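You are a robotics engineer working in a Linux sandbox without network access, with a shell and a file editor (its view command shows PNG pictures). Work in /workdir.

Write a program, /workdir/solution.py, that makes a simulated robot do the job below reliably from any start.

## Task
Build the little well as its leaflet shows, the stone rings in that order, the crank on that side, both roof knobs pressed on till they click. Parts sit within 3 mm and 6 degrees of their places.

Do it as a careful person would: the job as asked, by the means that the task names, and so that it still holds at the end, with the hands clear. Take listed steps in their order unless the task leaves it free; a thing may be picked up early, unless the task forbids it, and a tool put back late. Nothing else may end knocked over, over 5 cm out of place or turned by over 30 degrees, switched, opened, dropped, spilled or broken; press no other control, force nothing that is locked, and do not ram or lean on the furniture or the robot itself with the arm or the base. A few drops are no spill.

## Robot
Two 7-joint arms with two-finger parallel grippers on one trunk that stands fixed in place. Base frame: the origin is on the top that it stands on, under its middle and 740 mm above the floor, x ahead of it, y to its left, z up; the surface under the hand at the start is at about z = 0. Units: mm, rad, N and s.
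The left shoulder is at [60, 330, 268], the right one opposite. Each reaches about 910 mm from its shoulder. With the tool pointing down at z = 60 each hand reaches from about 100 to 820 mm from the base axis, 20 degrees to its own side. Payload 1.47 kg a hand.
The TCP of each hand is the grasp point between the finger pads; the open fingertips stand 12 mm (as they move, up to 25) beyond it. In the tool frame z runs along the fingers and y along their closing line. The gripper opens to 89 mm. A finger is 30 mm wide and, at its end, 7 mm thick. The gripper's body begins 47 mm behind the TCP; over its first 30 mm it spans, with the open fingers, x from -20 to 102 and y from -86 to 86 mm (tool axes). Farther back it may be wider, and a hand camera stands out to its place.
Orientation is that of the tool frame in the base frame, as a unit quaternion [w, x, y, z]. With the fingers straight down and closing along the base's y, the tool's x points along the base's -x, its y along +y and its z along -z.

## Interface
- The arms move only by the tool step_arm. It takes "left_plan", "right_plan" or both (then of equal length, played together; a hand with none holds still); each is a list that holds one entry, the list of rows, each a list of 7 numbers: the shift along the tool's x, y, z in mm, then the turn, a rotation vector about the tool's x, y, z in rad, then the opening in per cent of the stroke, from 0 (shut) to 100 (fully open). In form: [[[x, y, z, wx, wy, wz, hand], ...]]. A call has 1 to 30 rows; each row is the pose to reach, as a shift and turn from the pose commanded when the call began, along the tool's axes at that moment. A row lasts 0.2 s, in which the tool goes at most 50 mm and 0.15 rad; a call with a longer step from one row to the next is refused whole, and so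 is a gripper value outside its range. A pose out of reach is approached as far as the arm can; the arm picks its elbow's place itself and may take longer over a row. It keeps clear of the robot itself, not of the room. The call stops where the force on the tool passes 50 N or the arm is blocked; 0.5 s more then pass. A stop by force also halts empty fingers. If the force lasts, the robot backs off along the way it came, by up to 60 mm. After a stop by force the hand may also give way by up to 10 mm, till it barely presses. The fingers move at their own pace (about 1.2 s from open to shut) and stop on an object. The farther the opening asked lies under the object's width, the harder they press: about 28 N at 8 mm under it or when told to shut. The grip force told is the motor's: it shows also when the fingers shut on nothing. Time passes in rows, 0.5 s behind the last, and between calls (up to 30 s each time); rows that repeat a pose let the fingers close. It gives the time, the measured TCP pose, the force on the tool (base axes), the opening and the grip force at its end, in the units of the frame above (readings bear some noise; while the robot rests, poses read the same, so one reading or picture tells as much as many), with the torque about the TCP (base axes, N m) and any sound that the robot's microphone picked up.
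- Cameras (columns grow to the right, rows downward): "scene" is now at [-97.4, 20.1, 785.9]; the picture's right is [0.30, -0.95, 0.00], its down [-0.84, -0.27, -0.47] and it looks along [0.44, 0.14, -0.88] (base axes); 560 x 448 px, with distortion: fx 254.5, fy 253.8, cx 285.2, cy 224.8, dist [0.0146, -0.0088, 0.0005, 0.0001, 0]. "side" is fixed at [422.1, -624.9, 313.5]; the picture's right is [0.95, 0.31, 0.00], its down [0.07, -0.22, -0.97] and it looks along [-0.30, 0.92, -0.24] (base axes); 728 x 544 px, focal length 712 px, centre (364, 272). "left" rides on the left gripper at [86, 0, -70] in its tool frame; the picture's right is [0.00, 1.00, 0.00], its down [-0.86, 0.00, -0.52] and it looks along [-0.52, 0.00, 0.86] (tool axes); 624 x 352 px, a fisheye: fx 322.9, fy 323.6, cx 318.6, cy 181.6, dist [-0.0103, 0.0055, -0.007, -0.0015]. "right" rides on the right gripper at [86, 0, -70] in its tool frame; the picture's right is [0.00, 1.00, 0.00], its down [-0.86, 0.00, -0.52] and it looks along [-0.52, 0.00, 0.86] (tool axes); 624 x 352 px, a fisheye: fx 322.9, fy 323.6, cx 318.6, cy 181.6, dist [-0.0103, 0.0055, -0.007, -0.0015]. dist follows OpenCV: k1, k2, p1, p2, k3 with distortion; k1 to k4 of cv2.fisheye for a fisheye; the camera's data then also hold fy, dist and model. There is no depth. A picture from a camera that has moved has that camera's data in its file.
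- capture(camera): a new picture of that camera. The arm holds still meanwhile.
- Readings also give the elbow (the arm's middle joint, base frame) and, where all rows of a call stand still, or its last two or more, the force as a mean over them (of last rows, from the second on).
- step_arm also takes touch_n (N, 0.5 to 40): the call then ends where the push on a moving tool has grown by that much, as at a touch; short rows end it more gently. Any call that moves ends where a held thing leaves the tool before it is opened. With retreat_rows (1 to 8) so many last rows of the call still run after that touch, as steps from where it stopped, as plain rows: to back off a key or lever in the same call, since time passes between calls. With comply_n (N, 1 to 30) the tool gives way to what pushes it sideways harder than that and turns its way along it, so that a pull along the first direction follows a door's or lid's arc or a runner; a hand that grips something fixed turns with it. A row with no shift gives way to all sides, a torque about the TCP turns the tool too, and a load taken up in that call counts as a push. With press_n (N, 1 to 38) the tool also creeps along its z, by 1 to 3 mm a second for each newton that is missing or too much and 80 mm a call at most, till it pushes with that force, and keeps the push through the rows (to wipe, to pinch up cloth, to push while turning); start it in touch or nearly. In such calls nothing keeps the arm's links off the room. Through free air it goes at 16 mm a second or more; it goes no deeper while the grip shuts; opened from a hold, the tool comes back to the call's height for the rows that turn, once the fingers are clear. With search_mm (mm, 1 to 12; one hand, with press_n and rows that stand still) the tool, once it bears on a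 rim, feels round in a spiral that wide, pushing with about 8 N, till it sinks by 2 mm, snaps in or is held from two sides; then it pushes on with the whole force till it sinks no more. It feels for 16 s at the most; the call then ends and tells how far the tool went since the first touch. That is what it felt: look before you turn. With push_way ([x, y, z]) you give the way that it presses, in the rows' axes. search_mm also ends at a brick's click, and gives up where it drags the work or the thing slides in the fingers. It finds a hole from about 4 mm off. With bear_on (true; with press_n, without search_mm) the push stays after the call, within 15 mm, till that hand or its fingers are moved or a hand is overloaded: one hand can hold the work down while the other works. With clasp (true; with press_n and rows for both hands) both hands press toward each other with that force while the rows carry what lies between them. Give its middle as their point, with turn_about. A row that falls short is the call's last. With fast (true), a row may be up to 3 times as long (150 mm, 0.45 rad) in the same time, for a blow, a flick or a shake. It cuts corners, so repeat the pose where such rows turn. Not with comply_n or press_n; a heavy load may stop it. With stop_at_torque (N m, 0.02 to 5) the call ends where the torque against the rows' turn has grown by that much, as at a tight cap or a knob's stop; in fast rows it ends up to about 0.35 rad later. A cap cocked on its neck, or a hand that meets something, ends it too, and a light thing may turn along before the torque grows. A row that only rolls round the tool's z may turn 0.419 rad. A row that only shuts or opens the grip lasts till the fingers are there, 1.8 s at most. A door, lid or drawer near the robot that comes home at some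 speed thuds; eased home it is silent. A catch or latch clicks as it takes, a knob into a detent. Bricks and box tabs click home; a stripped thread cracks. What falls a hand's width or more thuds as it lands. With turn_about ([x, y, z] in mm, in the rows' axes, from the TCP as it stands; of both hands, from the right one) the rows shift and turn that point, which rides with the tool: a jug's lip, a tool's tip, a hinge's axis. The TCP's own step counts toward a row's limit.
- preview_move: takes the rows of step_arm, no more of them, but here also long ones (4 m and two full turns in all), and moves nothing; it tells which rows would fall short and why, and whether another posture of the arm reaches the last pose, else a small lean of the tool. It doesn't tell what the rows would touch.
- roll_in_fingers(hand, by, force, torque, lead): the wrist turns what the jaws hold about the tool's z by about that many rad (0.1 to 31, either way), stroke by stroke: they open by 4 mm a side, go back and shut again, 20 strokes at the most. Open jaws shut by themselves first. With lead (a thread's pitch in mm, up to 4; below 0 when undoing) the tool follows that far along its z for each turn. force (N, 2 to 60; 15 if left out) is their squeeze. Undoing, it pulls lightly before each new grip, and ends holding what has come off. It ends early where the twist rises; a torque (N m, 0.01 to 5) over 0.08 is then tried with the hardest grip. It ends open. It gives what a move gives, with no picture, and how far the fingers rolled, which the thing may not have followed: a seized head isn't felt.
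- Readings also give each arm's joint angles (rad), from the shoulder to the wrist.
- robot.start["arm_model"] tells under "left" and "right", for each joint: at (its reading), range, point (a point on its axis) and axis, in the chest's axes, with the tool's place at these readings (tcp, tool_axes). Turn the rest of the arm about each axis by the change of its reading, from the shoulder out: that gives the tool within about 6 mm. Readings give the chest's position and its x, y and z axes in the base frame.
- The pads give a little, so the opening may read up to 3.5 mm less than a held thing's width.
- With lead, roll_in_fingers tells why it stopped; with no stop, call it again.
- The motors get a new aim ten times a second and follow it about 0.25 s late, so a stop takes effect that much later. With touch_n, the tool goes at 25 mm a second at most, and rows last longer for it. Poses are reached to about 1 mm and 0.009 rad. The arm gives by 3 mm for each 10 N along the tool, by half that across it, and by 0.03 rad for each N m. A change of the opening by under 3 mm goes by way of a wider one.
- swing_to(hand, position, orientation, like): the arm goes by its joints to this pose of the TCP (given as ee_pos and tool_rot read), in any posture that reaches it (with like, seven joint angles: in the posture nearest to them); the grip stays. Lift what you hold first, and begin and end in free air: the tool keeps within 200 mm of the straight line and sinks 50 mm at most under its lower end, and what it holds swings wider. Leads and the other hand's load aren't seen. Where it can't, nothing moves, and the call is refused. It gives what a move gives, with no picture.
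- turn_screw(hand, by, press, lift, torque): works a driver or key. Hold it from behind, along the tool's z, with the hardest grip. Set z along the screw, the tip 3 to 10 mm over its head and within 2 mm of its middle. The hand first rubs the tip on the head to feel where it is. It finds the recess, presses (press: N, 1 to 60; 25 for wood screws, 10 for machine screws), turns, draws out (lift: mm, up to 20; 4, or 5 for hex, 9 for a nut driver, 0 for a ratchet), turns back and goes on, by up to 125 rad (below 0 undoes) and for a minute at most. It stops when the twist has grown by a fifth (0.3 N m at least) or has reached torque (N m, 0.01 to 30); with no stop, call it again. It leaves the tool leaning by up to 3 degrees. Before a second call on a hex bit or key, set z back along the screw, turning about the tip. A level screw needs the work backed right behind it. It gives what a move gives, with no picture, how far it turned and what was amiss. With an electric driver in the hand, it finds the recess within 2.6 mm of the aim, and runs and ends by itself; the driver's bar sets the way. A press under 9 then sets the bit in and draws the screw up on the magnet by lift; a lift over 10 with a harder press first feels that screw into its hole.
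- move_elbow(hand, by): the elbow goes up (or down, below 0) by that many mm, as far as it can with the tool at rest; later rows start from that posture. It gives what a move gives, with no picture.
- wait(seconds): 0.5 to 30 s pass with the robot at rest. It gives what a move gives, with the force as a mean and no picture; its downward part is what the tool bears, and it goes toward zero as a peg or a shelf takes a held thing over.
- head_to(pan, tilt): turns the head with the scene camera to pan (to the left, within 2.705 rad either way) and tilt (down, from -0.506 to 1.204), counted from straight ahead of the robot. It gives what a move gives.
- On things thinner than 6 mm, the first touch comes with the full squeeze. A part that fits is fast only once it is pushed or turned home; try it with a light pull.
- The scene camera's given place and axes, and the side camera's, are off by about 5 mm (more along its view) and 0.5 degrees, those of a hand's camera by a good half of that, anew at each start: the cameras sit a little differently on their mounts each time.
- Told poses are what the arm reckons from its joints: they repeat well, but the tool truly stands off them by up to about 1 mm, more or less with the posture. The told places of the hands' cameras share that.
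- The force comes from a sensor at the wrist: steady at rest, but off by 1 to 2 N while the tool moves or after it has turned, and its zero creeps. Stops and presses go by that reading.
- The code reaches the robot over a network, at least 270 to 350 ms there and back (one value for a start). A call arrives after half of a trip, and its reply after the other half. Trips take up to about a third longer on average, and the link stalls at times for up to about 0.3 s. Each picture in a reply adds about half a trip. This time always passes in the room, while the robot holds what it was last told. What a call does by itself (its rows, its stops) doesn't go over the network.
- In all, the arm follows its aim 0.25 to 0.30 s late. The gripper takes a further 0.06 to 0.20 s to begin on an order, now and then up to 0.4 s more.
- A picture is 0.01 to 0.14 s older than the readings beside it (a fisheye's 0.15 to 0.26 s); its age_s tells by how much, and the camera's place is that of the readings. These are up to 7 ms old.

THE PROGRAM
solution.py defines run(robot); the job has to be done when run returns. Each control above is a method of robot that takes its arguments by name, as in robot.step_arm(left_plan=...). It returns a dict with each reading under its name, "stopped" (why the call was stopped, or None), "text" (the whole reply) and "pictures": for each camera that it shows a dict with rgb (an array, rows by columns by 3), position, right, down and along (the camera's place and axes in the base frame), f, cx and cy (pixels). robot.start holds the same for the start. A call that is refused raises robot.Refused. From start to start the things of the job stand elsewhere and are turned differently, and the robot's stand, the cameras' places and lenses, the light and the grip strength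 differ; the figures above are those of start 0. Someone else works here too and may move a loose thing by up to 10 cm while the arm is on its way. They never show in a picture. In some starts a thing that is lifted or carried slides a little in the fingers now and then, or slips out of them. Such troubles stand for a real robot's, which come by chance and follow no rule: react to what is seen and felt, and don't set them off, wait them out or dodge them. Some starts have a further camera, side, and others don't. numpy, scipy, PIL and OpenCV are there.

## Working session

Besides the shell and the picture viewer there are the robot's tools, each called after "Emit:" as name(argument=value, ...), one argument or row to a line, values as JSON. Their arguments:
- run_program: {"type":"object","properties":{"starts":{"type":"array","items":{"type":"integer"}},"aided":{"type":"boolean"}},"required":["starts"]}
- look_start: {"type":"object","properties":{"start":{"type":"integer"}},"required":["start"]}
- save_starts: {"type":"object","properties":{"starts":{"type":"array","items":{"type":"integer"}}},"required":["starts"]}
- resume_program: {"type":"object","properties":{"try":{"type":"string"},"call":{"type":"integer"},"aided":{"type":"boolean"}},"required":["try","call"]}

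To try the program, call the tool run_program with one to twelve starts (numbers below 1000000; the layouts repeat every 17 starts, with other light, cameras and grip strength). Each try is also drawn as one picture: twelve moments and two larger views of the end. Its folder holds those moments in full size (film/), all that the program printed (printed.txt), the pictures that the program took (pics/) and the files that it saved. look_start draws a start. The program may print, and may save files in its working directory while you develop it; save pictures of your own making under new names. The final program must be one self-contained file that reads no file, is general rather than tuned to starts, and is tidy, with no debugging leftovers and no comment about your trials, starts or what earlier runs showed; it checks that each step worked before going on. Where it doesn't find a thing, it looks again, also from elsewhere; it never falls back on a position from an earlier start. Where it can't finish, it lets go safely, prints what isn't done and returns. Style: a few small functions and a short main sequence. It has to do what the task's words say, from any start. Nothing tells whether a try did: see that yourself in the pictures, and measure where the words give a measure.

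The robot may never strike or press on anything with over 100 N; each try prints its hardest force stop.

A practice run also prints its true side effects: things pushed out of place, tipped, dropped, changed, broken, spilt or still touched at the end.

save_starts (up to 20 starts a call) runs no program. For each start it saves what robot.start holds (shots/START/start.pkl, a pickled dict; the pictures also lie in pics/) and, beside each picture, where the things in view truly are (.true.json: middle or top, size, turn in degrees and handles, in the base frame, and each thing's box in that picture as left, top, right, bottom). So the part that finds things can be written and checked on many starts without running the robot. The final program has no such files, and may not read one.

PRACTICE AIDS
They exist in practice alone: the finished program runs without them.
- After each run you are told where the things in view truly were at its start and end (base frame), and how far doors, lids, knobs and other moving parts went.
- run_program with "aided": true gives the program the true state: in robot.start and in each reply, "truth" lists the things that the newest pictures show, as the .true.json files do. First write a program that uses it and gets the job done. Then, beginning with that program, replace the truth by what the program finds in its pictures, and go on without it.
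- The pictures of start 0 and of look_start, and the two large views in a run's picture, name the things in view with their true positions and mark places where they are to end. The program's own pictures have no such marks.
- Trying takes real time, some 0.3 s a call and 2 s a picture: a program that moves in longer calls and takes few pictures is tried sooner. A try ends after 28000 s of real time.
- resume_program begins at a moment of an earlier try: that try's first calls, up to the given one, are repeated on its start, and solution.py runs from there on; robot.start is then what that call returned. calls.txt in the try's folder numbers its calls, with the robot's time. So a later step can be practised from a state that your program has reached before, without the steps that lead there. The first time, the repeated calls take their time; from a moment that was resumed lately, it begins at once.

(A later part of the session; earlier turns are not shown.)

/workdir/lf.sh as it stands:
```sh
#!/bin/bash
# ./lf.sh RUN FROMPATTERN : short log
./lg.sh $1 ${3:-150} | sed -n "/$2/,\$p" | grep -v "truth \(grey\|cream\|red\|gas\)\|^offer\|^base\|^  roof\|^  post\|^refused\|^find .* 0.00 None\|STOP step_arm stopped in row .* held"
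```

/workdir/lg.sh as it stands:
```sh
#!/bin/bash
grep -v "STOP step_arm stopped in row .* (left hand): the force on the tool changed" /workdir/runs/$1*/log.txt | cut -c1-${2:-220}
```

Emit:
run_program(
  starts=[153,154,155,157,158,160,164,165,166,167,168,169],
  aided=true,
)

```text
start 153: the program ran to its end; ended at 816 s after 426 calls; force stops 0; side effects: none; picture: runs/036_start153/film.png
truly, at the start (base frame, mm): grey stone ring middle [373.0, -25.0, 6.0], turned 173.0 degrees; cream stone ring middle [78.0, 188.0, 6.0], turned -173.0 degrees; grey stone ring middle [67.0, 102.0, 6.0], turned -135.0 degrees; red stone ring middle [233.0, -111.0, 6.0], turned 171.0 degrees; well post middle [196.0, 310.0, 84.0], turned 178.0 degrees; well post middle [256.0, 308.0, 84.0], turned 178.0 degrees; windlass middle [357.0, 243.0, 6.0], turned -116.0 degrees; tie beam middle [433.0, 152.0, 5.0], turned 91.0 degrees; well roof middle [274.0, 395.0, 18.0], turned 168.0 degrees; toy pail middle [178.0, -6.0, 17.0], turned -168.0 degrees; roof knob middle [114.0, -41.0, 9.0], turned 174.0 degrees; roof knob middle [392.0, 129.0, 9.0], turned 166.0 degrees; well leaflet middle [574.0, 79.0, 133.0], turned -93.0 degrees; burner cap middle [406.0, -235.0, 7.0], turned 90.0 degrees; post block middle [226.0, 303.0, 12.0], turned 88.0 degrees; pan support middle [251.0, -275.0, 25.0], turned 92.0 degrees
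truly, at the end (base frame, mm): grey stone ring middle [244.0, 151.0, 20.0], turned -157.0 degrees; cream stone ring middle [245.0, 149.0, 32.0], turned -36.0 degrees; grey stone ring middle [245.0, 150.0, 44.0], turned -106.0 degrees; red stone ring middle [246.0, 150.0, 56.0], turned -143.0 degrees; well post middle [250.0, 202.0, 92.0], turned -90.0 degrees; well post middle [250.0, 98.0, 92.0], turned -90.0 degrees; windlass middle [250.0, 138.0, 94.0], turned -90.0 degrees; tie beam middle [257.0, 149.0, 131.0], turned 90.0 degrees; well roof middle [257.0, 150.0, 146.0], turned 90.0 degrees; toy pail middle [204.0, 194.0, 31.0], turned 90.0 degrees; roof knob middle [256.0, 98.0, 173.0], turned -21.0 degrees; roof knob middle [256.0, 202.0, 173.0], turned -124.0 degrees; gas ring middle [296.0, -490.0, 42.0], turned -90.0 degrees; burner crown middle [406.0, -325.0, 11.0], turned -20.0 degrees; pan support middle [251.0, -275.0, 25.0], turned 92.0 degrees; post block middle [226.0, 303.0, 12.0], turned 88.0 degrees
Trying anew: the knob isn't between the fingers
Trying anew: the knob has turned in the fingers

start 154: the program ran to its end; ended at 772 s after 388 calls; force stops 0; side effects: none; picture: runs/036_start154/film.png
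truly, at the start (base frame, mm): grey stone ring middle [269.0, 329.0, 6.0], turned 140.0 degrees; cream stone ring middle [81.0, 432.0, 6.0], turned -8.0 degrees; grey stone ring middle [398.0, 460.0, 6.0], turned -7.0 degrees; red stone ring middle [126.0, 646.0, 6.0], turned -107.0 degrees; well post middle [271.0, 723.0, 84.0], turned 176.0 degrees; well post middle [331.0, 719.0, 84.0], turned 176.0 degrees; windlass middle [429.0, 578.0, 6.0], turned -62.0 degrees; tie beam middle [257.0, 842.0, 5.0], turned 13.0 degrees; well roof middle [419.0, 812.0, 18.0], turned 8.0 degrees; toy pail middle [384.0, 322.0, 17.0], turned -105.0 degrees; roof knob middle [431.0, 704.0, 9.0], turned 125.0 degrees; roof knob middle [500.0, 475.0, 9.0], turned 139.0 degrees; gas ring leaflet middle [630.0, -40.0, 133.0], turned -90.0 degrees; burner crown middle [456.0, 125.0, 11.0], turned -20.0 degrees; gas ring middle [346.0, -40.0, 42.0], turned -90.0 degrees; burner cap middle [456.0, 215.0, 7.0], turned 90.0 degrees
truly, at the end (base frame, mm): grey stone ring middle [294.0, 600.0, 44.0], turned -174.0 degrees; cream stone ring middle [294.0, 601.0, 32.0], turned -68.0 degrees; grey stone ring middle [294.0, 600.0, 20.0], turned -21.0 degrees; red stone ring middle [294.0, 600.0, 56.0], turned -136.0 degrees; well post middle [300.0, 548.0, 92.0], turned -91.0 degrees; well post middle [300.0, 652.0, 92.0], turned -90.0 degrees; windlass middle [300.0, 589.0, 94.0], turned -90.0 degrees; tie beam middle [307.0, 600.0, 131.0], turned -90.0 degrees; well roof middle [306.0, 601.0, 146.0], turned -90.0 degrees; toy pail middle [254.0, 644.0, 31.0], turned 91.0 degrees; roof knob middle [306.0, 652.0, 173.0], turned -131.0 degrees; roof knob middle [306.0, 548.0, 173.0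], turned 153.0 degrees; tall peg middle [370.0, -443.0, 62.0], turned 90.0 degrees; tall peg middle [282.0, -443.0, 62.0], turned 90.0 degrees; short peg middle [326.0, -443.0, 41.0], turned 90.0 degrees; short peg middle [414.0, -443.0, 41.0], turned 90.0 degrees
Trying anew: the roof slipped out of the fingers

start 155: the program ran to its end; ended at 720 s after 382 calls; force stops 0; side effects: none; picture: runs/036_start155/film.png
truly, at the start (base frame, mm): grey stone ring middle [376.0, 60.0, 6.0], turned -15.0 degrees; cream stone ring middle [170.0, 302.0, 6.0], turned -48.0 degrees; grey stone ring middle [413.0, -27.0, 6.0], turned 144.0 degrees; red stone ring middle [174.0, 96.0, 6.0], turned -31.0 degrees; well post middle [268.0, 327.0, 84.0], turned -171.0 degrees; well post middle [328.0, 336.0, 84.0], turned -171.0 degrees; windlass middle [442.0, 204.0, 6.0], turned -96.0 degrees; tie beam middle [451.0, 362.0, 5.0], turned -177.0 degrees; well roof middle [419.0, 452.0, 18.0], turned 14.0 degrees; toy pail middle [491.0, 49.0, 17.0], turned 3.0 degrees; roof knob middle [482.0, -22.0, 9.0], turned 129.0 degrees; roof knob middle [372.0, 194.0, 9.0], turned 6.0 degrees; burner cap middle [456.0, -185.0, 7.0], turned 90.0 degrees; post block middle [299.0, 325.0, 12.0], turned 99.0 degrees; well leaflet middle [630.0, 200.0, 133.0], turned -90.0 degrees; well base middle [286.0, 200.0, 30.0], turned -90.0 degrees
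truly, at the end (base frame, mm): grey stone ring middle [295.0, 201.0, 20.0], turned 20.0 degrees; cream stone ring middle [294.0, 200.0, 32.0], turned -48.0 degrees; grey stone ring middle [294.0, 200.0, 44.0], turned 167.0 degrees; red stone ring middle [294.0, 199.0, 56.0], turned -1.0 degrees; well post middle [300.0, 252.0, 92.0], turned -90.0 degrees; well post middle [300.0, 148.0, 92.0], turned -90.0 degrees; windlass middle [300.0, 189.0, 94.0], turned -90.0 degrees; tie beam middle [307.0, 199.0, 131.0], turned 90.0 degrees; well roof middle [306.0, 199.0, 146.0], turned -90.0 degrees; toy pail middle [254.0, 245.0, 31.0], turned 90.0 degrees; roof knob middle [306.0, 252.0, 173.0], turned -130.0 degrees; roof knob middle [306.0, 148.0, 173.0], turned 6.0 degrees; gas ring middle [346.0, -440.0, 42.0], turned -90.0 degrees; post block middle [299.0, 325.0, 12.0], turned 99.0 degrees; well base middle [286.0, 200.0, 30.0], turned -90.0 degrees; pan support middle [301.0, -225.0, 25.0], turned 92.0 degrees

start 157: the program ran to its end; ended at 1654 s after 485 calls; force stops 0; side effects: none; picture: runs/036_start157/film.png
truly, at the start (base frame, mm): grey stone ring middle [260.0, 63.0, 6.0], turned -99.0 degrees; cream stone ring middle [136.0, 224.0, 6.0], turned 173.0 degrees; grey stone ring middle [458.0, -31.0, 6.0], turned 145.0 degrees; red stone ring middle [361.0, -31.0, 6.0], turned 111.0 degrees; well post middle [181.0, 345.0, 84.0], turned 164.0 degrees; well post middle [239.0, 328.0, 84.0], turned 164.0 degrees; windlass middle [434.0, 108.0, 6.0], turned -103.0 degrees; tie beam middle [425.0, 290.0, 5.0], turned 11.0 degrees; well roof middle [413.0, 441.0, 18.0], turned 149.0 degrees; toy pail middle [141.0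, -9.0, 17.0], turned 71.0 degrees; roof knob middle [463.0, -113.0, 9.0], turned -179.0 degrees; roof knob middle [166.0, 78.0, 9.0], turned -96.0 degrees; burner cap middle [456.0, -185.0, 7.0], turned 90.0 degrees; well leaflet middle [618.0, 203.0, 133.0], turned -92.0 degrees; well base middle [286.0, 200.0, 30.0], turned -90.0 degrees; burner crown middle [456.0, -275.0, 11.0], turned -20.0 degrees
truly, at the end (base frame, mm): grey stone ring middle [294.0, 199.0, 20.0], turned -68.0 degrees; cream stone ring middle [294.0, 199.0, 32.0], turned -82.0 degrees; grey stone ring middle [294.0, 200.0, 44.0], turned 159.0 degrees; red stone ring middle [294.0, 200.0, 56.0], turned 147.0 degrees; well post middle [181.0, 345.0, 84.0], turned 164.0 degrees; well post middle [239.0, 328.0, 84.0], turned 164.0 degrees; windlass middle [434.0, 108.0, 6.0], turned -103.0 degrees; tie beam middle [425.0, 290.0, 5.0], turned 11.0 degrees; well roof middle [413.0, 441.0, 18.0], turned 149.0 degrees; toy pail middle [283.0, 143.0, 24.0], turned -5.0 degrees; roof knob middle [463.0, -113.0, 9.0], turned -179.0 degrees; roof knob middle [166.0, 78.0, 9.0], turned -96.0 degrees; gas ring middle [346.0, -440.0, 42.0], turned -90.0 degrees; well base middle [286.0, 200.0, 30.0], turned -90.0 degrees; post block middle [208.0, 331.0, 12.0], turned 74.0 degrees; pan support middle [301.0, -225.0, 25.0], turned 92.0 degrees
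Trying anew: touched something on the way to the red ring
Trying anew: the pail slipped out of the fingers
Not done: gave up on the pail; left to fit: pail, post, post, windlass, beam, roof, knob, knob

start 158: the program ran to its end; ended at 922 s after 497 calls; force stops 0; side effects: none; picture: runs/036_start158/film.png
truly, at the start (base frame, mm): grey stone ring middle [491.0, -50.0, 6.0], turned 48.0 degrees; cream stone ring middle [161.0, 348.0, 6.0], turned 8.0 degrees; grey stone ring middle [423.0, 337.0, 6.0], turned 42.0 degrees; red stone ring middle [187.0, 40.0, 6.0], turned -28.0 degrees; well post middle [271.0, 352.0, 84.0], turned -171.0 degrees; well post middle [331.0, 361.0, 84.0], turned -171.0 degrees; windlass middle [437.0, 114.0, 6.0], turned -90.0 degrees; tie beam middle [380.0, 218.0, 5.0], turned 87.0 degrees; well roof middle [371.0, 461.0, 18.0], turned -29.0 degrees; toy pail middle [290.0, 56.0, 17.0], turned -83.0 degrees; roof knob middle [330.0, 63.0, 9.0], turned 178.0 degrees; roof knob middle [344.0, 10.0, 9.0], turned 54.0 degrees; well leaflet middle [592.0, 288.0, 133.0], turned -86.0 degrees; well base middle [286.0, 200.0, 30.0], turned -90.0 degrees; post block middle [302.0, 350.0, 12.0], turned 99.0 degrees; burner cap middle [456.0, -185.0, 7.0], turned 90.0 degrees
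truly, at the end (base frame, mm): grey stone ring middle [294.0, 200.0, 20.0], turned 63.0 degrees; cream stone ring middle [294.0, 199.0, 32.0], turned 24.0 degrees; grey stone ring middle [295.0, 199.0, 44.0], turned 36.0 degrees; red stone ring middle [295.0, 200.0, 56.0], turned 16.0 degrees; well post middle [300.0, 148.0, 92.0], turned -90.0 degrees; well post middle [300.0, 252.0, 92.0], turned -90.0 degrees; windlass middle [300.0, 189.0, 94.0], turned -90.0 degrees; tie beam middle [307.0, 200.0, 131.0], turned 90.0 degrees; well roof middle [307.0, 200.0, 146.0], turned -90.0 degrees; toy pail middle [255.0, 245.0, 31.0], turned -90.0 degrees; roof knob middle [306.0, 148.0, 173.0], turned -137.0 degrees; roof knob middle [306.0, 252.0, 173.0], turned -6.0 degrees; gas ring middle [346.0, -440.0, 42.0], turned -90.0 degrees; post block middle [302.0, 350.0, 12.0], turned 99.0 degrees; well base middle [286.0, 200.0, 30.0], turned -90.0 degrees; pan support middle [301.0, -225.0, 25.0], turned 92.0 degrees
Trying anew: the grey ring isn't between the fingers
Trying anew: the post didn't go in

start 160: the program ran to its end; ended at 903 s after 484 calls; force stops 0; side effects: none; picture: runs/036_start160/film.png
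truly, at the start (base frame, mm): grey stone ring middle [290.0, -53.0, 6.0], turned 5.0 degrees; cream stone ring middle [97.0, 123.0, 6.0], turned -33.0 degrees; grey stone ring middle [338.0, 138.0, 6.0], turned -91.0 degrees; red stone ring middle [120.0, -113.0, 6.0], turned 173.0 degrees; well post middle [177.0, 277.0, 84.0], turned -179.0 degrees; well post middle [237.0, 278.0, 84.0], turned -179.0 degrees; windlass middle [396.0, 144.0, 6.0], turned -90.0 degrees; tie beam middle [447.0, 160.0, 5.0], turned 88.0 degrees; well roof middle [267.0, 383.0, 18.0], turned 20.0 degrees; toy pail middle [436.0, -53.0, 17.0], turned 63.0 degrees; roof knob middle [337.0, 31.0, 9.0], turned -166.0 degrees; roof knob middle [378.0, -16.0, 9.0], turned 145.0 degrees; well leaflet middle [580.0, 150.0, 133.0], turned -90.0 degrees; burner cap middle [406.0, -235.0, 7.0], turned 90.0 degrees; burner crown middle [406.0, -325.0, 11.0], turned -20.0 degrees; well base middle [236.0, 150.0, 30.0], turned -90.0 degrees
truly, at the end (base frame, mm): grey stone ring middle [244.0, 150.0, 20.0], turned 44.0 degrees; cream stone ring middle [244.0, 151.0, 32.0], turned -32.0 degrees; grey stone ring middle [244.0, 150.0, 44.0], turned 44.0 degrees; red stone ring middle [245.0, 149.0, 56.0], turned -128.0 degrees; well post middle [249.0, 202.0, 92.0], turned -89.0 degrees; well post middle [250.0, 98.0, 92.0], turned -89.0 degrees; windlass middle [249.0, 138.0, 94.0], turned -90.0 degrees; tie beam middle [257.0, 151.0, 131.0], turned 90.0 degrees; well roof middle [255.0, 149.0, 146.0], turned -90.0 degrees; toy pail middle [204.0, 194.0, 31.0], turned -90.0 degrees; roof knob middle [256.0, 98.0, 173.0], turned -167.0 degrees; roof knob middle [256.0, 202.0, 173.0], turned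 -111.0 degrees; gas ring middle [296.0, -490.0, 42.0], turned -90.0 degrees; burner crown middle [406.0, -325.0, 11.0], turned -20.0 degrees; pan support middle [251.0, -275.0, 25.0], turned 92.0 degrees; post block middle [207.0, 271.0, 12.0], turned 91.0 degrees
Trying anew: the grey ring isn't between the fingers
Trying anew: the grey ring slipped out of the fingers
Trying anew: the pail didn't go in

start 164: the program ran to its end; ended at 755 s after 395 calls; force stops 0; side effects: none; picture: runs/036_start164/film.png
truly, at the start (base frame, mm): grey stone ring middle [359.0, -66.0, 6.0], turned -22.0 degrees; cream stone ring middle [160.0, 195.0, 6.0], turned -56.0 degrees; grey stone ring middle [335.0, 54.0, 6.0], turned 84.0 degrees; red stone ring middle [38.0, 93.0, 6.0], turned -11.0 degrees; well post middle [237.0, 330.0, 84.0], turned -176.0 degrees; well post middle [297.0, 334.0, 84.0], turned -176.0 degrees; windlass middle [432.0, 212.0, 6.0], turned -60.0 degrees; tie beam middle [436.0, 310.0, 5.0], turned 176.0 degrees; well roof middle [222.0, 428.0, 18.0], turned -17.0 degrees; toy pail middle [242.0, 15.0, 17.0], turned -59.0 degrees; roof knob middle [191.0, 98.0, 9.0], turned 128.0 degrees; roof knob middle [401.0, 18.0, 9.0], turned -67.0 degrees; burner cap middle [456.0, -185.0, 7.0], turned 90.0 degrees; well leaflet middle [638.0, 188.0, 133.0], turned -89.0 degrees; post block middle [267.0, 326.0, 12.0], turned 94.0 degrees; well base middle [286.0, 200.0, 30.0], turned -90.0 degrees
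truly, at the end (base frame, mm): grey stone ring middle [294.0, 200.0, 20.0], turned 8.0 degrees; cream stone ring middle [294.0, 200.0, 32.0], turned -56.0 degrees; grey stone ring middle [294.0, 200.0, 44.0], turned 100.0 degrees; red stone ring middle [294.0, 200.0, 56.0], turned 17.0 degrees; well post middle [300.0, 252.0, 92.0], turned -90.0 degrees; well post middle [300.0, 148.0, 92.0], turned -90.0 degrees; windlass middle [300.0, 189.0, 94.0], turned -90.0 degrees; tie beam middle [307.0, 199.0, 131.0], turned 90.0 degrees; well roof middle [306.0, 199.0, 146.0], turned -90.0 degrees; toy pail middle [254.0, 244.0, 31.0], turned -89.0 degrees; roof knob middle [306.0, 148.0, 173.0], turned -172.0 degrees; roof knob middle [306.0, 252.0, 173.0], turned 38.0 degrees; gas ring middle [346.0, -440.0, 42.0], turned -90.0 degrees; post block middle [267.0, 326.0, 12.0], turned 94.0 degrees; well base middle [286.0, 200.0, 30.0], turned -90.0 degrees; pan support middle [301.0, -225.0, 25.0], turned 92.0 degrees

start 165: the program ran to its end; ended at 1810 s after 708 calls; force stops 0; side effects: none; picture: runs/036_start165/film.png
truly, at the start (base frame, mm): grey stone ring middle [386.0, 43.0, 6.0], turned -53.0 degrees; cream stone ring middle [241.0, 3.0, 6.0], turned -90.0 degrees; grey stone ring middle [158.0, 336.0, 6.0], turned 80.0 degrees; red stone ring middle [387.0, 198.0, 6.0], turned -83.0 degrees; well post middle [248.0, 379.0, 84.0], turned -167.0 degrees; well post middle [307.0, 393.0, 84.0], turned -167.0 degrees; windlass middle [471.0, 116.0, 6.0], turned -90.0 degrees; tie beam middle [408.0, 319.0, 5.0], turned 134.0 degrees; well roof middle [423.0, 457.0, 18.0], turned -10.0 degrees; toy pail middle [335.0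, -80.0, 17.0], turned -26.0 degrees; roof knob middle [222.0, 56.0, 9.0], turned 98.0 degrees; roof knob middle [182.0, -47.0, 9.0], turned 48.0 degrees; burner cap middle [456.0, -185.0, 7.0], turned 90.0 degrees; burner crown middle [456.0, -275.0, 11.0], turned -20.0 degrees; pan support middle [301.0, -225.0, 25.0], turned 92.0 degrees; well base middle [286.0, 200.0, 30.0], turned -90.0 degrees
truly, at the end (base frame, mm): grey stone ring middle [295.0, 200.0, 20.0], turned -23.0 degrees; cream stone ring middle [295.0, 200.0, 32.0], turned -60.0 degrees; grey stone ring middle [294.0, 199.0, 44.0], turned 50.0 degrees; red stone ring middle [294.0, 199.0, 56.0], turned -83.0 degrees; well post middle [297.0, 148.0, 92.0], turned -90.0 degrees; well post middle [296.0, 252.0, 92.0], turned -90.0 degrees; windlass middle [297.0, 188.0, 94.0], turned -90.0 degrees; tie beam middle [300.0, 200.0, 131.0], turned 90.0 degrees; well roof middle [392.0, 50.0, 18.0], turned 15.0 degrees; toy pail middle [255.0, 244.0, 31.0], turned 89.0 degrees; roof knob middle [222.0, 56.0, 9.0], turned 98.0 degrees; roof knob middle [182.0, -47.0, 9.0], turned 48.0 degrees; gas ring middle [346.0, -440.0, 42.0], turned -90.0 degrees; well base middle [286.0, 200.0, 30.0], turned -90.0 degrees; post block middle [279.0, 380.0, 12.0], turned 103.0 degrees; pan support middle [301.0, -225.0, 25.0], turned 92.0 degrees
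Trying anew: a move fell short
Trying anew: the pail doesn't sit right
Trying anew: the pail isn't between the fingers
Trying anew: the roof slipped out of the fingers
Trying anew: a swing went astray: stopped (left hand): the held thing left the tool; the commanded pose is now the measured one
Trying anew: missed the roof
Trying anew: missed the roof
Trying anew: missed the roof
Trying anew: missed the roof
Trying anew: missed the roof
Trying anew: missed the roof
Trying anew: missed the roof
Not done: gave up on the roof; left to fit: roof, knob, knob

start 166: the program ran to its end; ended at 791 s after 420 calls; force stops 0; side effects: none; picture: runs/036_start166/film.png
truly, at the start (base frame, mm): grey stone ring middle [268.0, -70.0, 6.0], turned -19.0 degrees; cream stone ring middle [98.0, 155.0, 6.0], turned -177.0 degrees; grey stone ring middle [164.0, 367.0, 6.0], turned 66.0 degrees; red stone ring middle [339.0, 42.0, 6.0], turned 70.0 degrees; well post middle [237.0, 334.0, 84.0], turned 178.0 degrees; well post middle [297.0, 332.0, 84.0], turned 178.0 degrees; windlass middle [445.0, 132.0, 6.0], turned -89.0 degrees; tie beam middle [498.0, 326.0, 5.0], turned -81.0 degrees; well roof middle [352.0, 444.0, 18.0], turned 120.0 degrees; toy pail middle [385.0, 133.0, 17.0], turned -86.0 degrees; roof knob middle [379.0, 287.0, 9.0], turned 117.0 degrees; roof knob middle [480.0, -81.0, 9.0], turned -99.0 degrees; burner cap middle [456.0, -185.0, 7.0], turned 90.0 degrees; post block middle [267.0, 327.0, 12.0], turned 88.0 degrees; well base middle [286.0, 200.0, 30.0], turned -90.0 degrees; pan support middle [301.0, -225.0, 25.0], turned 92.0 degrees
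truly, at the end (base frame, mm): grey stone ring middle [295.0, 200.0, 20.0], turned 27.0 degrees; cream stone ring middle [294.0, 200.0, 32.0], turned -161.0 degrees; red stone ring middle [294.0, 200.0, 56.0], turned 85.0 degrees; well post middle [299.0, 148.0, 92.0], turned -90.0 degrees; well post middle [300.0, 252.0, 92.0], turned -90.0 degrees; windlass middle [300.0, 189.0, 94.0], turned -90.0 degrees; tie beam middle [307.0, 200.0, 131.0], turned -90.0 degrees; well roof middle [306.0, 199.0, 146.0], turned 90.0 degrees; toy pail middle [254.0, 245.0, 31.0], turned 90.0 degrees; roof knob middle [306.0, 148.0, 173.0], turned 87.0 degrees; roof knob middle [306.0, 252.0, 173.0], turned -69.0 degrees; gas ring middle [346.0, -440.0, 42.0], turned -90.0 degrees; post block middle [267.0, 328.0, 12.0], turned 89.0 degrees; well base middle [286.0, 200.0, 30.0], turned -90.0 degrees; pan support middle [301.0, -225.0, 25.0], turned 92.0 degrees; burner crown middle [456.0, -275.0, 11.0], turned -20.0 degrees

start 167: the program ran to its end; ended at 856 s after 432 calls; force stops 0; side effects: none; picture: runs/036_start167/film.png
truly, at the start (base frame, mm): grey stone ring middle [465.0, 32.0, 6.0], turned -82.0 degrees; cream stone ring middle [136.0, 255.0, 6.0], turned -91.0 degrees; grey stone ring middle [130.0, 29.0, 6.0], turned -55.0 degrees; red stone ring middle [244.0, 94.0, 6.0], turned -176.0 degrees; well post middle [207.0, 385.0, 84.0], turned -149.0 degrees; well post middle [259.0, 416.0, 84.0], turned -149.0 degrees; windlass middle [466.0, 278.0, 6.0], turned -85.0 degrees; tie beam middle [480.0, 495.0, 5.0], turned 73.0 degrees; well roof middle [378.0, 485.0, 18.0], turned -100.0 degrees; toy pail middle [406.0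, 90.0, 17.0], turned 100.0 degrees; roof knob middle [278.0, -7.0, 9.0], turned 48.0 degrees; roof knob middle [410.0, 194.0, 9.0], turned 89.0 degrees; burner cap middle [456.0, -135.0, 7.0], turned 90.0 degrees; burner crown middle [456.0, -225.0, 11.0], turned -20.0 degrees; well leaflet middle [631.0, 231.0, 133.0], turned -91.0 degrees; post block middle [236.0, 395.0, 12.0], turned 121.0 degrees
truly, at the end (base frame, mm): grey stone ring middle [294.0, 250.0, 20.0], turned -46.0 degrees; cream stone ring middle [294.0, 249.0, 32.0], turned -16.0 degrees; grey stone ring middle [294.0, 249.0, 44.0], turned 2.0 degrees; red stone ring middle [294.0, 250.0, 56.0], turned -147.0 degrees; well post middle [300.0, 302.0, 92.0], turned -90.0 degrees; well post middle [299.0, 198.0, 92.0], turned -90.0 degrees; windlass middle [299.0, 239.0, 94.0], turned -90.0 degrees; tie beam middle [307.0, 249.0, 131.0], turned 90.0 degrees; well roof middle [307.0, 250.0, 146.0], turned -90.0 degrees; toy pail middle [255.0, 294.0, 31.0], turned 91.0 degrees; roof knob middle [306.0, 302.0, 173.0], turned -177.0 degrees; roof knob middle [306.0, 198.0, 173.0], turned 45.0 degrees; gas ring middle [346.0, -390.0, 42.0], turned -90.0 degrees; well base middle [286.0, 250.0, 30.0], turned -90.0 degrees; post block middle [236.0, 395.0, 12.0], turned 121.0 degrees; burner crown middle [456.0, -225.0, 11.0], turned -20.0 degrees
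Trying anew: the grey ring isn't between the fingers
Trying anew: the knob slipped out of the fingers

start 168: the program ran to its end; ended at 1062 s after 494 calls; force stops 0; side effects: wish knob0 is still touched; picture: runs/036_start168/film.png
truly, at the start (base frame, mm): grey stone ring middle [270.0, -13.0, 6.0], turned -82.0 degrees; cream stone ring middle [343.0, 54.0, 6.0], turned -93.0 degrees; grey stone ring middle [127.0, 45.0, 6.0], turned -46.0 degrees; red stone ring middle [139.0, 147.0, 6.0], turned -90.0 degrees; well post middle [274.0, 363.0, 84.0], turned -172.0 degrees; well post middle [333.0, 372.0, 84.0], turned -172.0 degrees; windlass middle [411.0, 226.0, 6.0], turned -118.0 degrees; tie beam middle [491.0, 205.0, 5.0], turned 90.0 degrees; well roof middle [511.0, 467.0, 18.0], turned 20.0 degrees; toy pail middle [282.0, 79.0, 17.0], turned -19.0 degrees; roof knob middle [163.0, 320.0, 9.0], turned 5.0 degrees; roof knob middle [138.0, -18.0, 9.0], turned -150.0 degrees; well leaflet middle [622.0, 172.0, 133.0], turned -91.0 degrees; burner cap middle [456.0, -185.0, 7.0], turned 90.0 degrees; post block middle [305.0, 361.0, 12.0], turned 98.0 degrees; burner crown middle [456.0, -275.0, 11.0], turned -20.0 degrees
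truly, at the end (base frame, mm): grey stone ring middle [294.0, 200.0, 20.0], turned -51.0 degrees; cream stone ring middle [294.0, 200.0, 32.0], turned -78.0 degrees; grey stone ring middle [294.0, 200.0, 44.0], turned -1.0 degrees; red stone ring middle [294.0, 200.0, 56.0], turned -75.0 degrees; well post middle [300.0, 252.0, 92.0], turned -90.0 degrees; well post middle [300.0, 148.0, 92.0], turned -90.0 degrees; windlass middle [300.0, 188.0, 94.0], turned -90.0 degrees; tie beam middle [307.0, 200.0, 131.0], turned 90.0 degrees; well roof middle [307.0, 200.0, 146.0], turned -90.0 degrees; toy pail middle [254.0, 244.0, 31.0], turned -90.0 degrees; roof knob middle [164.0, 320.0, 19.0], turned 5.0 degrees; roof knob middle [306.0, 252.0, 173.0], turned -16.0 degrees; post block middle [305.0, 361.0, 12.0], turned 98.0 degrees; well base middle [286.0, 200.0, 30.0], turned -90.0 degrees; gas ring middle [346.0, -440.0, 42.0], turned -90.0 degrees; pan support middle [301.0, -225.0, 25.0], turned 92.0 degrees
Trying anew: the post doesn't sit right
Trying anew: a move fell short
Trying anew: a move fell short
Trying anew: a move fell short
Trying anew: a move fell short
Trying anew: a move fell short
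Trying anew: a move fell short
Trying anew: a move fell short
Trying anew: a move fell short
Trying anew: a move fell short
Trying anew: a move fell short
Not done: gave up on the knob; left to fit: knob
Couldn't withdraw: a move fell short

start 169: the program ran to its end; ended at 2432 s after 1271 calls; force stops 0; side effects: none; picture: runs/036_start169/film.png
truly, at the start (base frame, mm): grey stone ring middle [115.0, -79.0, 6.0], turned 16.0 degrees; cream stone ring middle [223.0, -10.0, 6.0], turned 158.0 degrees; grey stone ring middle [434.0, -11.0, 6.0], turned 148.0 degrees; red stone ring middle [115.0, 154.0, 6.0], turned 77.0 degrees; well post middle [245.0, 320.0, 84.0], turned 148.0 degrees; well post middle [295.0, 288.0, 84.0], turned 148.0 degrees; windlass middle [372.0, 189.0, 6.0], turned -86.0 degrees; tie beam middle [453.0, 159.0, 5.0], turned 88.0 degrees; well roof middle [396.0, 353.0, 18.0], turned -87.0 degrees; toy pail middle [482.0, -118.0, 17.0], turned 69.0 degrees; roof knob middle [319.0, -13.0, 9.0], turned -67.0 degrees; roof knob middle [323.0, 178.0, 9.0], turned 128.0 degrees; well leaflet middle [586.0, 155.0, 133.0], turned -91.0 degrees; burner cap middle [406.0, -235.0, 7.0], turned 90.0 degrees; burner crown middle [406.0, -325.0, 11.0], turned -20.0 degrees; post block middle [267.0, 298.0, 12.0], turned 58.0 degrees
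truly, at the end (base frame, mm): grey stone ring middle [244.0, 150.0, 44.0], turned 76.0 degrees; cream stone ring middle [245.0, 149.0, 32.0], turned -172.0 degrees; grey stone ring middle [245.0, 149.0, 20.0], turned 59.0 degrees; red stone ring middle [244.0, 150.0, 56.0], turned 62.0 degrees; well post middle [246.0, 202.0, 92.0], turned -90.0 degrees; well post middle [246.0, 98.0, 92.0], turned -90.0 degrees; windlass middle [246.0, 137.0, 94.0], turned -90.0 degrees; tie beam middle [251.0, 149.0, 131.0], turned 89.0 degrees; well roof middle [249.0, 149.0, 146.0], turned -91.0 degrees; toy pail middle [204.0, 195.0, 31.0], turned -90.0 degrees; roof knob middle [249.0, 202.0, 173.0], turned -127.0 degrees; roof knob middle [464.0, 98.0, 7.0], turned -41.0 degrees; gas ring middle [296.0, -490.0, 42.0], turned -90.0 degrees; post block middle [267.0, 298.0, 12.0], turned 58.0 degrees; burner crown middle [406.0, -325.0, 11.0], turned -20.0 degrees; pan support middle [251.0, -275.0, 25.0], turned 92.0 degrees
Trying anew: the knob doesn't sit right
Trying anew: the knob doesn't sit right
Trying anew: the knob didn't go in
Trying anew: the knob didn't go in
Trying anew: the knob doesn't sit right
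Trying anew: touched something on the way to the knob
Trying anew: the knob has turned in the fingers
Trying anew: the knob didn't go in
Trying anew: the knob doesn't sit right
Trying anew: the knob doesn't sit right
Not done: gave up on the knob; left to fit: knob
```

```bash
cd /workdir && ./lf.sh 036_start168 "STEP 11" 200 | head -50; tail -30 runs/036_start168/calls.txt | cut -c1-260
```

```text
== STEP 11 knob clock 903.30 cpu 243.72 call 431
hold knob cost 34.72 ready True lean 32.00 [ 1.95 -0.   32.13]
look knob 0.44 [ 1.1 -1.2  0. ] other 0.44 [165.26 320.32   0.     0.     0.     0.  ]
TROUBLE a move fell short 916.80 [170.8 319.8  49.4]
hunch knob 0 0.44 [165.39 320.32   0.     0.     0.     0.  ]
above 0.60 [164.6  321.32   0.     0.     0.     0.  ]
examined 4 views [(np.float64(0.5), 0), (np.float64(0.5), 0), (np.float64(0.5), 0), (np.float64(0.26), 116), (np.float64(0.25), 116), (np.float64(0.24), 116), (np.float64(0.24), 116), (np.float64(0.24
find knob [True] 0 0.50 [164.61 320.89   0.     0.     0.   180.  ]
    truth roof knob [163. 320.   9.] 5.00 0
    truth roof knob [306. 252. 173.] -16.00 0
hold knob cost 35.59 ready True lean 32.00 [-1.95  0.   32.13]
look knob 0.41 [-0.75  0.51  0.  ] other 0.41 [165.34 320.38   0.     0.     0.     0.  ]
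TROUBLE a move fell short 981.60 [171.2 319.9  49.3]
hunch knob 0 0.42 [165.31 320.38   0.     0.     0.   180.  ]
above 0.62 [164.81 321.11   0.     0.     0.     0.  ]
examined 4 views [(np.float64(0.49), 0), (np.float64(0.49), 0), (np.float64(0.49), 0), (np.float64(0.25), 116), (np.float64(0.25), 116), (np.float64(0.25), 116), (np.float64(0.24), 116), (np.float64(0
find knob [True] 0 0.49 [164.76 320.72   0.     0.     0.   180.  ]
    truth roof knob [163. 320.   9.] 5.00 0
    truth roof knob [306. 252. 173.] -16.00 0
hold knob cost 35.64 ready True lean 32.00 [-1.95  0.   32.13]
look knob 0.43 [-0.95  0.26  0.  ] other 0.44 [165.73 320.46   0.     0.     0.   180.  ]
between 0.45 of 0.48 1.00 [ 1.93  0.2  -0.  ] hold [ -49.61    0.   -173.03]
shut 14.50 spin 0.00
TROUBLE a move fell short 1052.60 [167.5 320.2  41.8]
TROUBLE a move fell short 1053.70 [167.6 320.2  41.7]
TROUBLE a move fell short 1054.80 [167.6 320.2  41.7]
TROUBLE a move fell short 1055.90 [167.6 320.2  41.7]
TROUBLE a move fell short 1057.00 [167.6 320.2  41.7]
TROUBLE a move fell short 1058.10 [167.6 320.2  41.7]
TROUBLE a move fell short 1059.20 [167.6 320.2  41.7]
TROUBLE a move fell short 1060.20 [167.6 320.2  41.7]
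FAILED gave up on the knob
END 1061.30 289.32
465 1001.6 s swing_to
466 1002.9 s swing_to
467 1003.2 s capture
468 1006.2 s swing_to
469 1009.9 s swing_to
470 1013.2 s swing_to
471 1013.5 s capture
472 1018.5 s swing_to
473 1022.3 s swing_to
474 1022.6 s capture
475 1036.1 s swing_to
476 1038.6 s swing_to
477 1040.2 s swing_to
478 1041.3 s step_arm
479 1041.6 s capture
480 1044.3 s step_arm
481 1047.9 s step_arm
482 1048.2 s capture
483 1049.5 s step_arm
484 1051.0 s step_arm
485 1051.3 s capture
486 1052.6 s step_arm
487 1053.7 s step_arm
488 1054.8 s step_arm
489 1055.9 s step_arm
490 1057.0 s step_arm
491 1058.1 s step_arm
492 1059.2 s step_arm
493 1060.2 s step_arm
494 1061.3 s step_arm
```

```bash
cd /workdir && ./lf.sh 036_start157 "STEP 4" 200 | head -70
```

```text
== STEP 4 pail clock 306.70 cpu 89.37 call 136
hold pail cost 10.46 ready True lean 8.00 [ 0.94  0.   36.83]
look pail 0.37 [ 1.72 -0.41  6.39] other 0.37 [142.1   -9.86   0.     0.     0.   125.23]
hold pail cost 12.78 ready True lean 8.00 [-0.67 -0.67 36.83]
look pail 0.31 [  0.42   0.19 -11.59] other 0.31 [142.53 -10.25   0.     0.     0.    36.8 ]
hold pail cost 13.01 ready True lean 8.00 [-0.67 -0.67 36.83]
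look pail 0.33 [0.16 0.38 1.67] other 0.26 [142.8  -10.56   0.     0.     0.     9.75]
between 0.44 of 0.38 1.00 [-0.57 -0.75 -0.06] hold [  -8.3    -4.9  -118.65]
shut 18.70 spin -2.00
TROUBLE the pail slipped out of the fingers 340.80 [253.2 244.4 110.6]
hunch pail 1 0.30 [ 274.8   135.25   23.06   10.31 -125.87 -119.08]
above 0.35 [269.36 157.91  22.56  87.97   8.91   9.15]
examined 4 views [(np.float64(0.33), 93), (np.float64(0.33), 92), (np.float64(0.33), 91), (np.float64(0.33), 86), (np.float64(0.31), 86), (np.float64(0.3), 92), (np.float64(0.3), 91), (np.float64(0.25
find pail [False, True] 1 0.33 [269.46 158.47  24.34  77.    53.67 -38.31]
    truth toy pail [272. 143.  24.] 10.00 92
drag pail [ -0. -30.   0.] [272.27 142.72  58.2 ] 0.00
hunch pail 0 0.39 [269.39 159.37  23.91  78.58  54.21 -37.86]
above 0.37 [272.79 159.19  23.96  78.35  49.95 -41.23]
examined 4 views [(np.float64(0.33), 89), (np.float64(0.32), 93), (np.float64(0.32), 90), (np.float64(0.29), 90), (np.float64(0.29), 89), (np.float64(0.29), 88), (np.float64(0.28), 94), (np.float64(0.
find pail [True, False] 0 0.33 [273.17 159.2   24.43  79.71  46.8  -40.31]
    truth toy pail [274. 144.  24.] 6.00 90
drag pail [ -0. -30.   0.] [274.46 143.25  58.74] 0.00
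hunch pail 0 0.43 [272.6  159.79  26.17  82.05  50.17 -37.31]
above 0.34 [271.19 158.03  24.34  80.07  46.02 -39.93]
examined 4 views [(np.float64(0.3), 92), (np.float64(0.3), 90), (np.float64(0.29), 92), (np.float64(0.29), 89), (np.float64(0.27), 87), (np.float64(0.26), 96), (np.float64(0.25), 94), (np.float64(0.25
find pail [False, True] 0 0.30 [271.24 158.78  23.92  90.52   1.41   6.29]
    truth toy pail [272. 143.  24.] 5.00 92
drag pail [ -0. -30.   0.] [272.6  142.84  58.06] 0.00
hunch pail 0 0.39 [270.89 159.09  25.16  80.31  50.71 -40.62]
above 0.35 [271.81 158.35  24.8   81.82  45.7  -40.61]
examined 4 views [(np.float64(0.3), 92), (np.float64(0.3), 92), (np.float64(0.29), 91), (np.float64(0.28), 93), (np.float64(0.27), 86), (np.float64(0.25), 90), (np.float64(0.25), 86), (np.float64(0.23
find pail [True, False] 0 0.30 [272.57 158.88  24.85  83.27  46.34 -42.15]
    truth toy pail [272. 143.  24.] 3.00 92
drag pail [ -0. -30.   0.] [273.02 142.9   58.46] 0.00
hunch pail 0 0.39 [272.58 159.23  25.11  94.26  -0.95   3.78]
above 0.33 [273.33 157.36  24.42  82.26  43.12 -42.85]
examined 4 views [(np.float64(0.28), 86), (np.float64(0.27), 92), (np.float64(0.26), 92), (np.float64(0.26), 92), (np.float64(0.26), 91), (np.float64(0.24), 91), (np.float64(0.24), 86), (np.float64(0.
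find pail [False, True] 0 0.28 [273.44 135.49  23.59 -50.69  86.59  91.61]
    truth toy pail [273. 143.  24.] -1.00 92
drag pail [ -7.76 -28.98   0.  ] [273.63 151.46  58.88] 0.00
hunch pail 0 0.37 [273.24 158.19  24.85  82.2   43.88 -43.28]
above 0.31 [281.73 157.14  24.67  82.81  43.81 -44.28]
examined 4 views [(np.float64(0.3), 91), (np.float64(0.28), 91), (np.float64(0.27), 90), (np.float64(0.25), 87), (np.float64(0.23), 90), (np.float64(0.23), 86), (np.float64(0.22), 92), (np.float64(0.2
find pail [True, False] 0 0.30 [282.16 158.07  24.09  86.75  37.15 -40.31]
    truth toy pail [281. 142.  24.] -1.00 91
drag pail [ -0. -30.   0.] [269.87 142.1   59.73] 8.00
hunch pail 0 0.41 [282.39 157.35  24.58  85.25  35.54 -41.33]
above 0.32 [281.91 157.55  23.73  85.13  38.19 -39.53]
examined 4 views [(np.float64(0.31), 91), (np.float64(0.31), 91), (np.float64(0.3), 91), (np.float64(0.27), 87), (np.float64(0.26), 90), (np.float64(0.24), 94), (np.float64(0.24), 93), (np.float64(0.2
find pail [False, True] 0 0.31 [282.56 157.97  24.24  87.16  36.35 -39.93]
    truth toy pail [281. 142.  24.] -2.00 91
drag pail [ -7.76 -28.98   0.  ] [270.17 142.    59.85] 8.00
hunch pail 0 0.40 [282.98 158.26  23.74  86.1   34.98 -42.11]
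above 0.35 [282.61 157.63  23.71  86.01  36.7  -40.21]
examined 4 views [(np.float64(0.33), 91), (np.float64(0.31), 91), (np.float64(0.31), 90), (np.float64(0.27), 89), (np.float64(0.26), 90), (np.float64(0.26), 87), (np.float64(0.25), 103), (np.float64(0
find pail [True, False] 0 0.33 [282.88 158.06  24.13  87.47  36.04 -40.2 ]
    truth toy pail [281. 142.  24.] -2.00 91
drag pail [ -7.76 -28.98   0.  ] [270.37 142.1   59.7 ] 8.00
hunch pail 0 0.40 [283.04 158.04  24.34  87.26  36.05 -41.1 ]
above 0.30 [282.78 157.4   23.87  85.41  36.93 -40.92]
examined 4 views [(np.float64(0.32), 91), (np.float64(0.32), 91), (np.float64(0.31), 92), (np.float64(0.28), 94), (np.float64(0.27), 91), (np.float64(0.25), 93), (np.float64(0.25), 92), (np.float64(0.
find pail [True, False] 0 0.32 [283.18 158.1   24.33  87.35  35.82 -40.18]
    truth toy pail [282. 143.  24.] -3.00 91
drag pail [ -7.76 -28.98   0.  ] [270.66 142.15  59.96] 8.00
hunch pail 0 0.43 [283.22 158.11  24.46  87.17  35.51 -40.13]
above 0.31 [282.56 157.61  23.88  86.25  36.92 -38.56]
examined 4 views [(np.float64(0.31), 92), (np.float64(0.29), 92), (np.float64(0.29), 92), (np.float64(0.27), 87), (np.float64(0.26), 103), (np.float64(0.26), 97), (np.float64(0.25), 105), (np.float64(
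find pail [True, False] 0 0.31 [283.53 158.18  24.36  87.65  36.2  -40.84]
    truth toy pail [282. 143.  24.] -3.00 91
drag pail [ -7.76 -28.98   0.  ] [270.92 142.23  59.89] 8.00
```

```bash
cd /workdir && ./lf.sh 036_start165 "STEP 9" 170 | grep -v "^examined\|^above\|^hunch" | head -90; grep -B8 -A3 "fell short" runs/036_start165/log.txt | cut -c1-170 | head -30
```

```text
== STEP 9 roof clock 923.10 cpu 243.78 call 458
hold roof cost 3.91 ready True lean 0.00 [ 0.   -0.   53.47]
look roof 0.54 [ 0.02 -0.35 -0.05] other 0.54 [421.31 457.15   0.     0.     0.   170.48]
between 0.61 of 0.69 0.82 [-0.04 -0.27  0.04] hold [0.   0.   9.51]
shut 14.00 spin 0.00
    truth-mine in tool [-1.3  -0.3   0.63] yaw -180.00 tilt 0
TROUBLE the roof slipped out of the fingers 948.60 [304.7 199.6 236. ]
find roof [False, True] 1 0.12 [ 624.3   563.62    0.     -0.     -0.   -179.82]
find roof [True, False] 2 0.06 [314.93 214.14  41.14  36.51  35.01  84.91]
find roof [False, True] 3 0.45 [ 420.79  225.31    0.     -0.     -0.   -109.81]
    truth well roof [435. 221.  18.] -110.00 135
hold roof cost 55.04 ready False lean 9.00 [ 0.   32.2  73.18]
look roof 0.45 [ 0.34 -0.17  0.09] other 0.45 [ 420.52  225.05    0.     -0.     -0.   -109.72]
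between 0.48 of 0.50 0.84 [-0.28 -0.42 -0.21] hold [ -7.84   5.52 -70.13]
shut 2.80 spin -0.00
hold firm 0.50 [0.36 1.35 0.05] slid 0.57 [0.08 0.98 0.2 ] 
  TEXT heard: thud
  STOP swing_to stopped (left hand): the held thing left the tool; the commanded pose is now the measured one opening 0.00
DEVIATION [0.34 0.28 0.02 2.19 1.15 1.3  2.27] change [-0.14  0.08  0.17  0.52  0.6  -0.3   1.68] dev [ 0.12 -0.08 -0.15 -0.52 -0.61  0.3  -1.68]
TROUBLE a swing went astray: stopped (left hand): the held thing left the tool; the commanded pose is now the measured one 1123.10 [453.8  55.9 292. ]
hold firm 0.06 [-0.83  0.75 -1.78] slid 0.12 [-4.96  5.32 50.92] SLID
set down roof [354.75 -56.37  25.97] tilt 73.00 26.41
find roof [True, False] 1 0.20 [ 391.17   50.06    0.     -0.     -0.   -164.62]
    truth well roof [392.  50.  18.] 15.00 180
hold roof cost 1.38 ready True lean 0.00 [ 0.   -0.   53.47]
look roof 0.20 [ 1.11 -0.05  0.15] other 0.26 [387.74  63.64   0.     0.     0.    15.38]
between 0.21 of 0.22 0.82 [-0.16  0.41 -0.15] hold [  0.    -0.   -15.53]
shut 0.00 spin -0.00
TROUBLE missed the roof 1213.20 [390.2  50.   53.8]
find roof [True, False] 1 0.22 [391.49  50.29   0.     0.     0.    15.4 ]
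    truth well roof [392.  50.  18.] 15.00 180
hold roof cost 1.51 ready True lean 0.00 [ 0.   -0.   53.47]
look roof 0.20 [ 0.18 -0.11 -0.19] other 0.27 [394.22  36.8    0.     0.     0.    15.42]
between 0.24 of 0.25 0.84 [0.15 1.03 0.2 ] hold [  0.    -0.   164.79]
shut 0.00 spin -0.00
TROUBLE missed the roof 1286.50 [391.4  51.4  53.3]
find roof [True, False] 1 0.21 [ 391.13   50.25    0.     -0.     -0.   -164.65]
    truth well roof [392.  50.  18.] 15.00 180
hold roof cost 1.35 ready True lean 0.00 [ 0.   -0.   53.47]
look roof 0.20 [ 1.24 -0.29 -0.14] other 0.24 [394.81  37.02   0.     0.     0.    15.4 ]
between 0.22 of 0.23 0.82 [-0.12 -0.42  0.24] hold [ -0.     0.   -15.22]
shut 0.00 spin 0.00
TROUBLE missed the roof 1351.90 [390.   50.2  53.4]
find roof [True, False] 1 0.21 [391.64  50.24   0.     0.     0.    15.41]
    truth well roof [392.  50.  18.] 15.00 180
hold roof cost 1.51 ready True lean 0.00 [ 0.   -0.   53.47]
look roof 0.20 [ 0.13 -0.05 -0.26] other 0.26 [394.12  36.69   0.     0.     0.    15.43]
between 0.22 of 0.24 0.84 [ 0.28 -0.44  0.32] hold [  0.    -0.   164.85]
shut 0.00 spin -0.00
TROUBLE missed the roof 1418.40 [391.4  50.2  53. ]
find roof [True, False] 1 0.16 [392.12  50.37   0.     0.     0.    15.19]
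find roof [True, False] 2 0.19 [ 391.38   50.51    0.     -0.     -0.   -164.81]
    truth well roof [392.  50.  18.] 15.00 180
hold roof cost 18.99 ready True lean 32.00 [-3.76  0.   57.62]
look roof 0.30 [-0.73 -0.    0.22] other 0.30 [ 391.96   50.66    0.     -0.     -0.   -164.59]
between 0.23 of 0.34 0.56 [-0.34  0.96 -0.11] hold [  4.3   31.8  -15.01]
shut 0.00 spin 0.00
TROUBLE missed the roof 1522.80 [396.9  50.9  57.5]
find roof [True, False] 1 0.21 [ 391.59   50.16    0.     -0.     -0.   -164.62]
    truth well roof [392.  50.  18.] 15.00 180
hold roof cost 18.49 ready True lean 32.00 [ 3.76 -0.   57.62]
look roof 0.17 [-0.29  0.57 -0.07] other 0.18 [ 384.62   47.67    0.     -0.     -0.   -164.72]
find roof [True, False] 0 0.21 [391.01  50.25   0.     0.     0.    15.41]
    truth well roof [392.  50.  18.] 15.00 180
hold roof cost 20.14 ready True lean 32.00 [ 3.76  0.   57.62]
look roof 0.29 [ 2.06 -0.11 -0.  ] other 0.32 [395.76  37.33   0.     0.     0.    15.47]
between 0.21 of 0.35 0.56 [-0.11  0.44  0.13] hold [-45.5    6.16 158.68]
shut 0.00 spin 0.00
TROUBLE missed the roof 1646.30 [385.3  48.9  57.8]
find roof [True, False] 1 0.17 [ 391.75   50.25    0.     -0.     -0.   -164.76]
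find roof [False, True] 2 0.21 [392.24  46.54   0.     0.     0.    15.36]
    truth well roof [392.  50.  18.] 15.00 180
hold roof cost 79.46 ready False lean 42.78 [-17.38  32.78  76.89]
look roof 0.07 [-1.2   0.17  0.08] other 0.17 [390.7   55.23   0.     0.     0.    15.48]
find roof [True, False] 0 0.19 [ 391.69   50.52    0.     -0.     -0.   -164.68]
    truth well roof [392.  50.  18.] 15.00 180
hold roof cost 1.37 ready True lean 0.00 [-0.    0.   53.47]
look roof 0.20 [-1.38 -0.35  0.18] other 0.27 [387.95  63.61   0.     0.     0.    15.46]
between 0.21 of 0.22 0.82 [-0.5  -0.49 -0.09] hold [ -0.   -0.  -15.5]
shut 0.00 spin -0.00
TROUBLE missed the roof 1804.70 [390.3  49.8  53.3]
FAILED gave up on the roof
END 1810.00 723.78
    truth-mine in tool [ 2.24 -0.1   0.6 ] yaw 0.03 tilt 0
hold firm 0.74 [ 0.33 -0.67  0.02] slid 0.74 [-0.26  0.73  0.16] 
set down post [384.49  -0.19   0.  ] tilt 0.00 16.53
offer grey ring 64.39 grey ring 0.52
hold grey ring cost 63.78 ready True lean 32.00 [ 2.52 -0.   28.64]
look grey ring 0.49 [0.97 0.46 0.  ] other 0.17 [159.42 327.53   0.     0.     0.     0.  ]
between 0.41 of 0.53 1.00 [-0.71 -0.15  0.  ] hold [ -49.61   -0.   -173.03]
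shut 53.60 spin -0.00
TROUBLE a move fell short 230.30 [163.9 334.8  41.8]
    truth-mine in tool [ 1.59 -0.19 -0.92] yaw  tilt 28
hold firm 0.19 [-0.85  0.57 -1.26] slid 0.57 [ 1.53 -1.09 27.9 ] SLID
set down grey ring [270.14 -28.9   22.65] tilt 59.94 168.27
```

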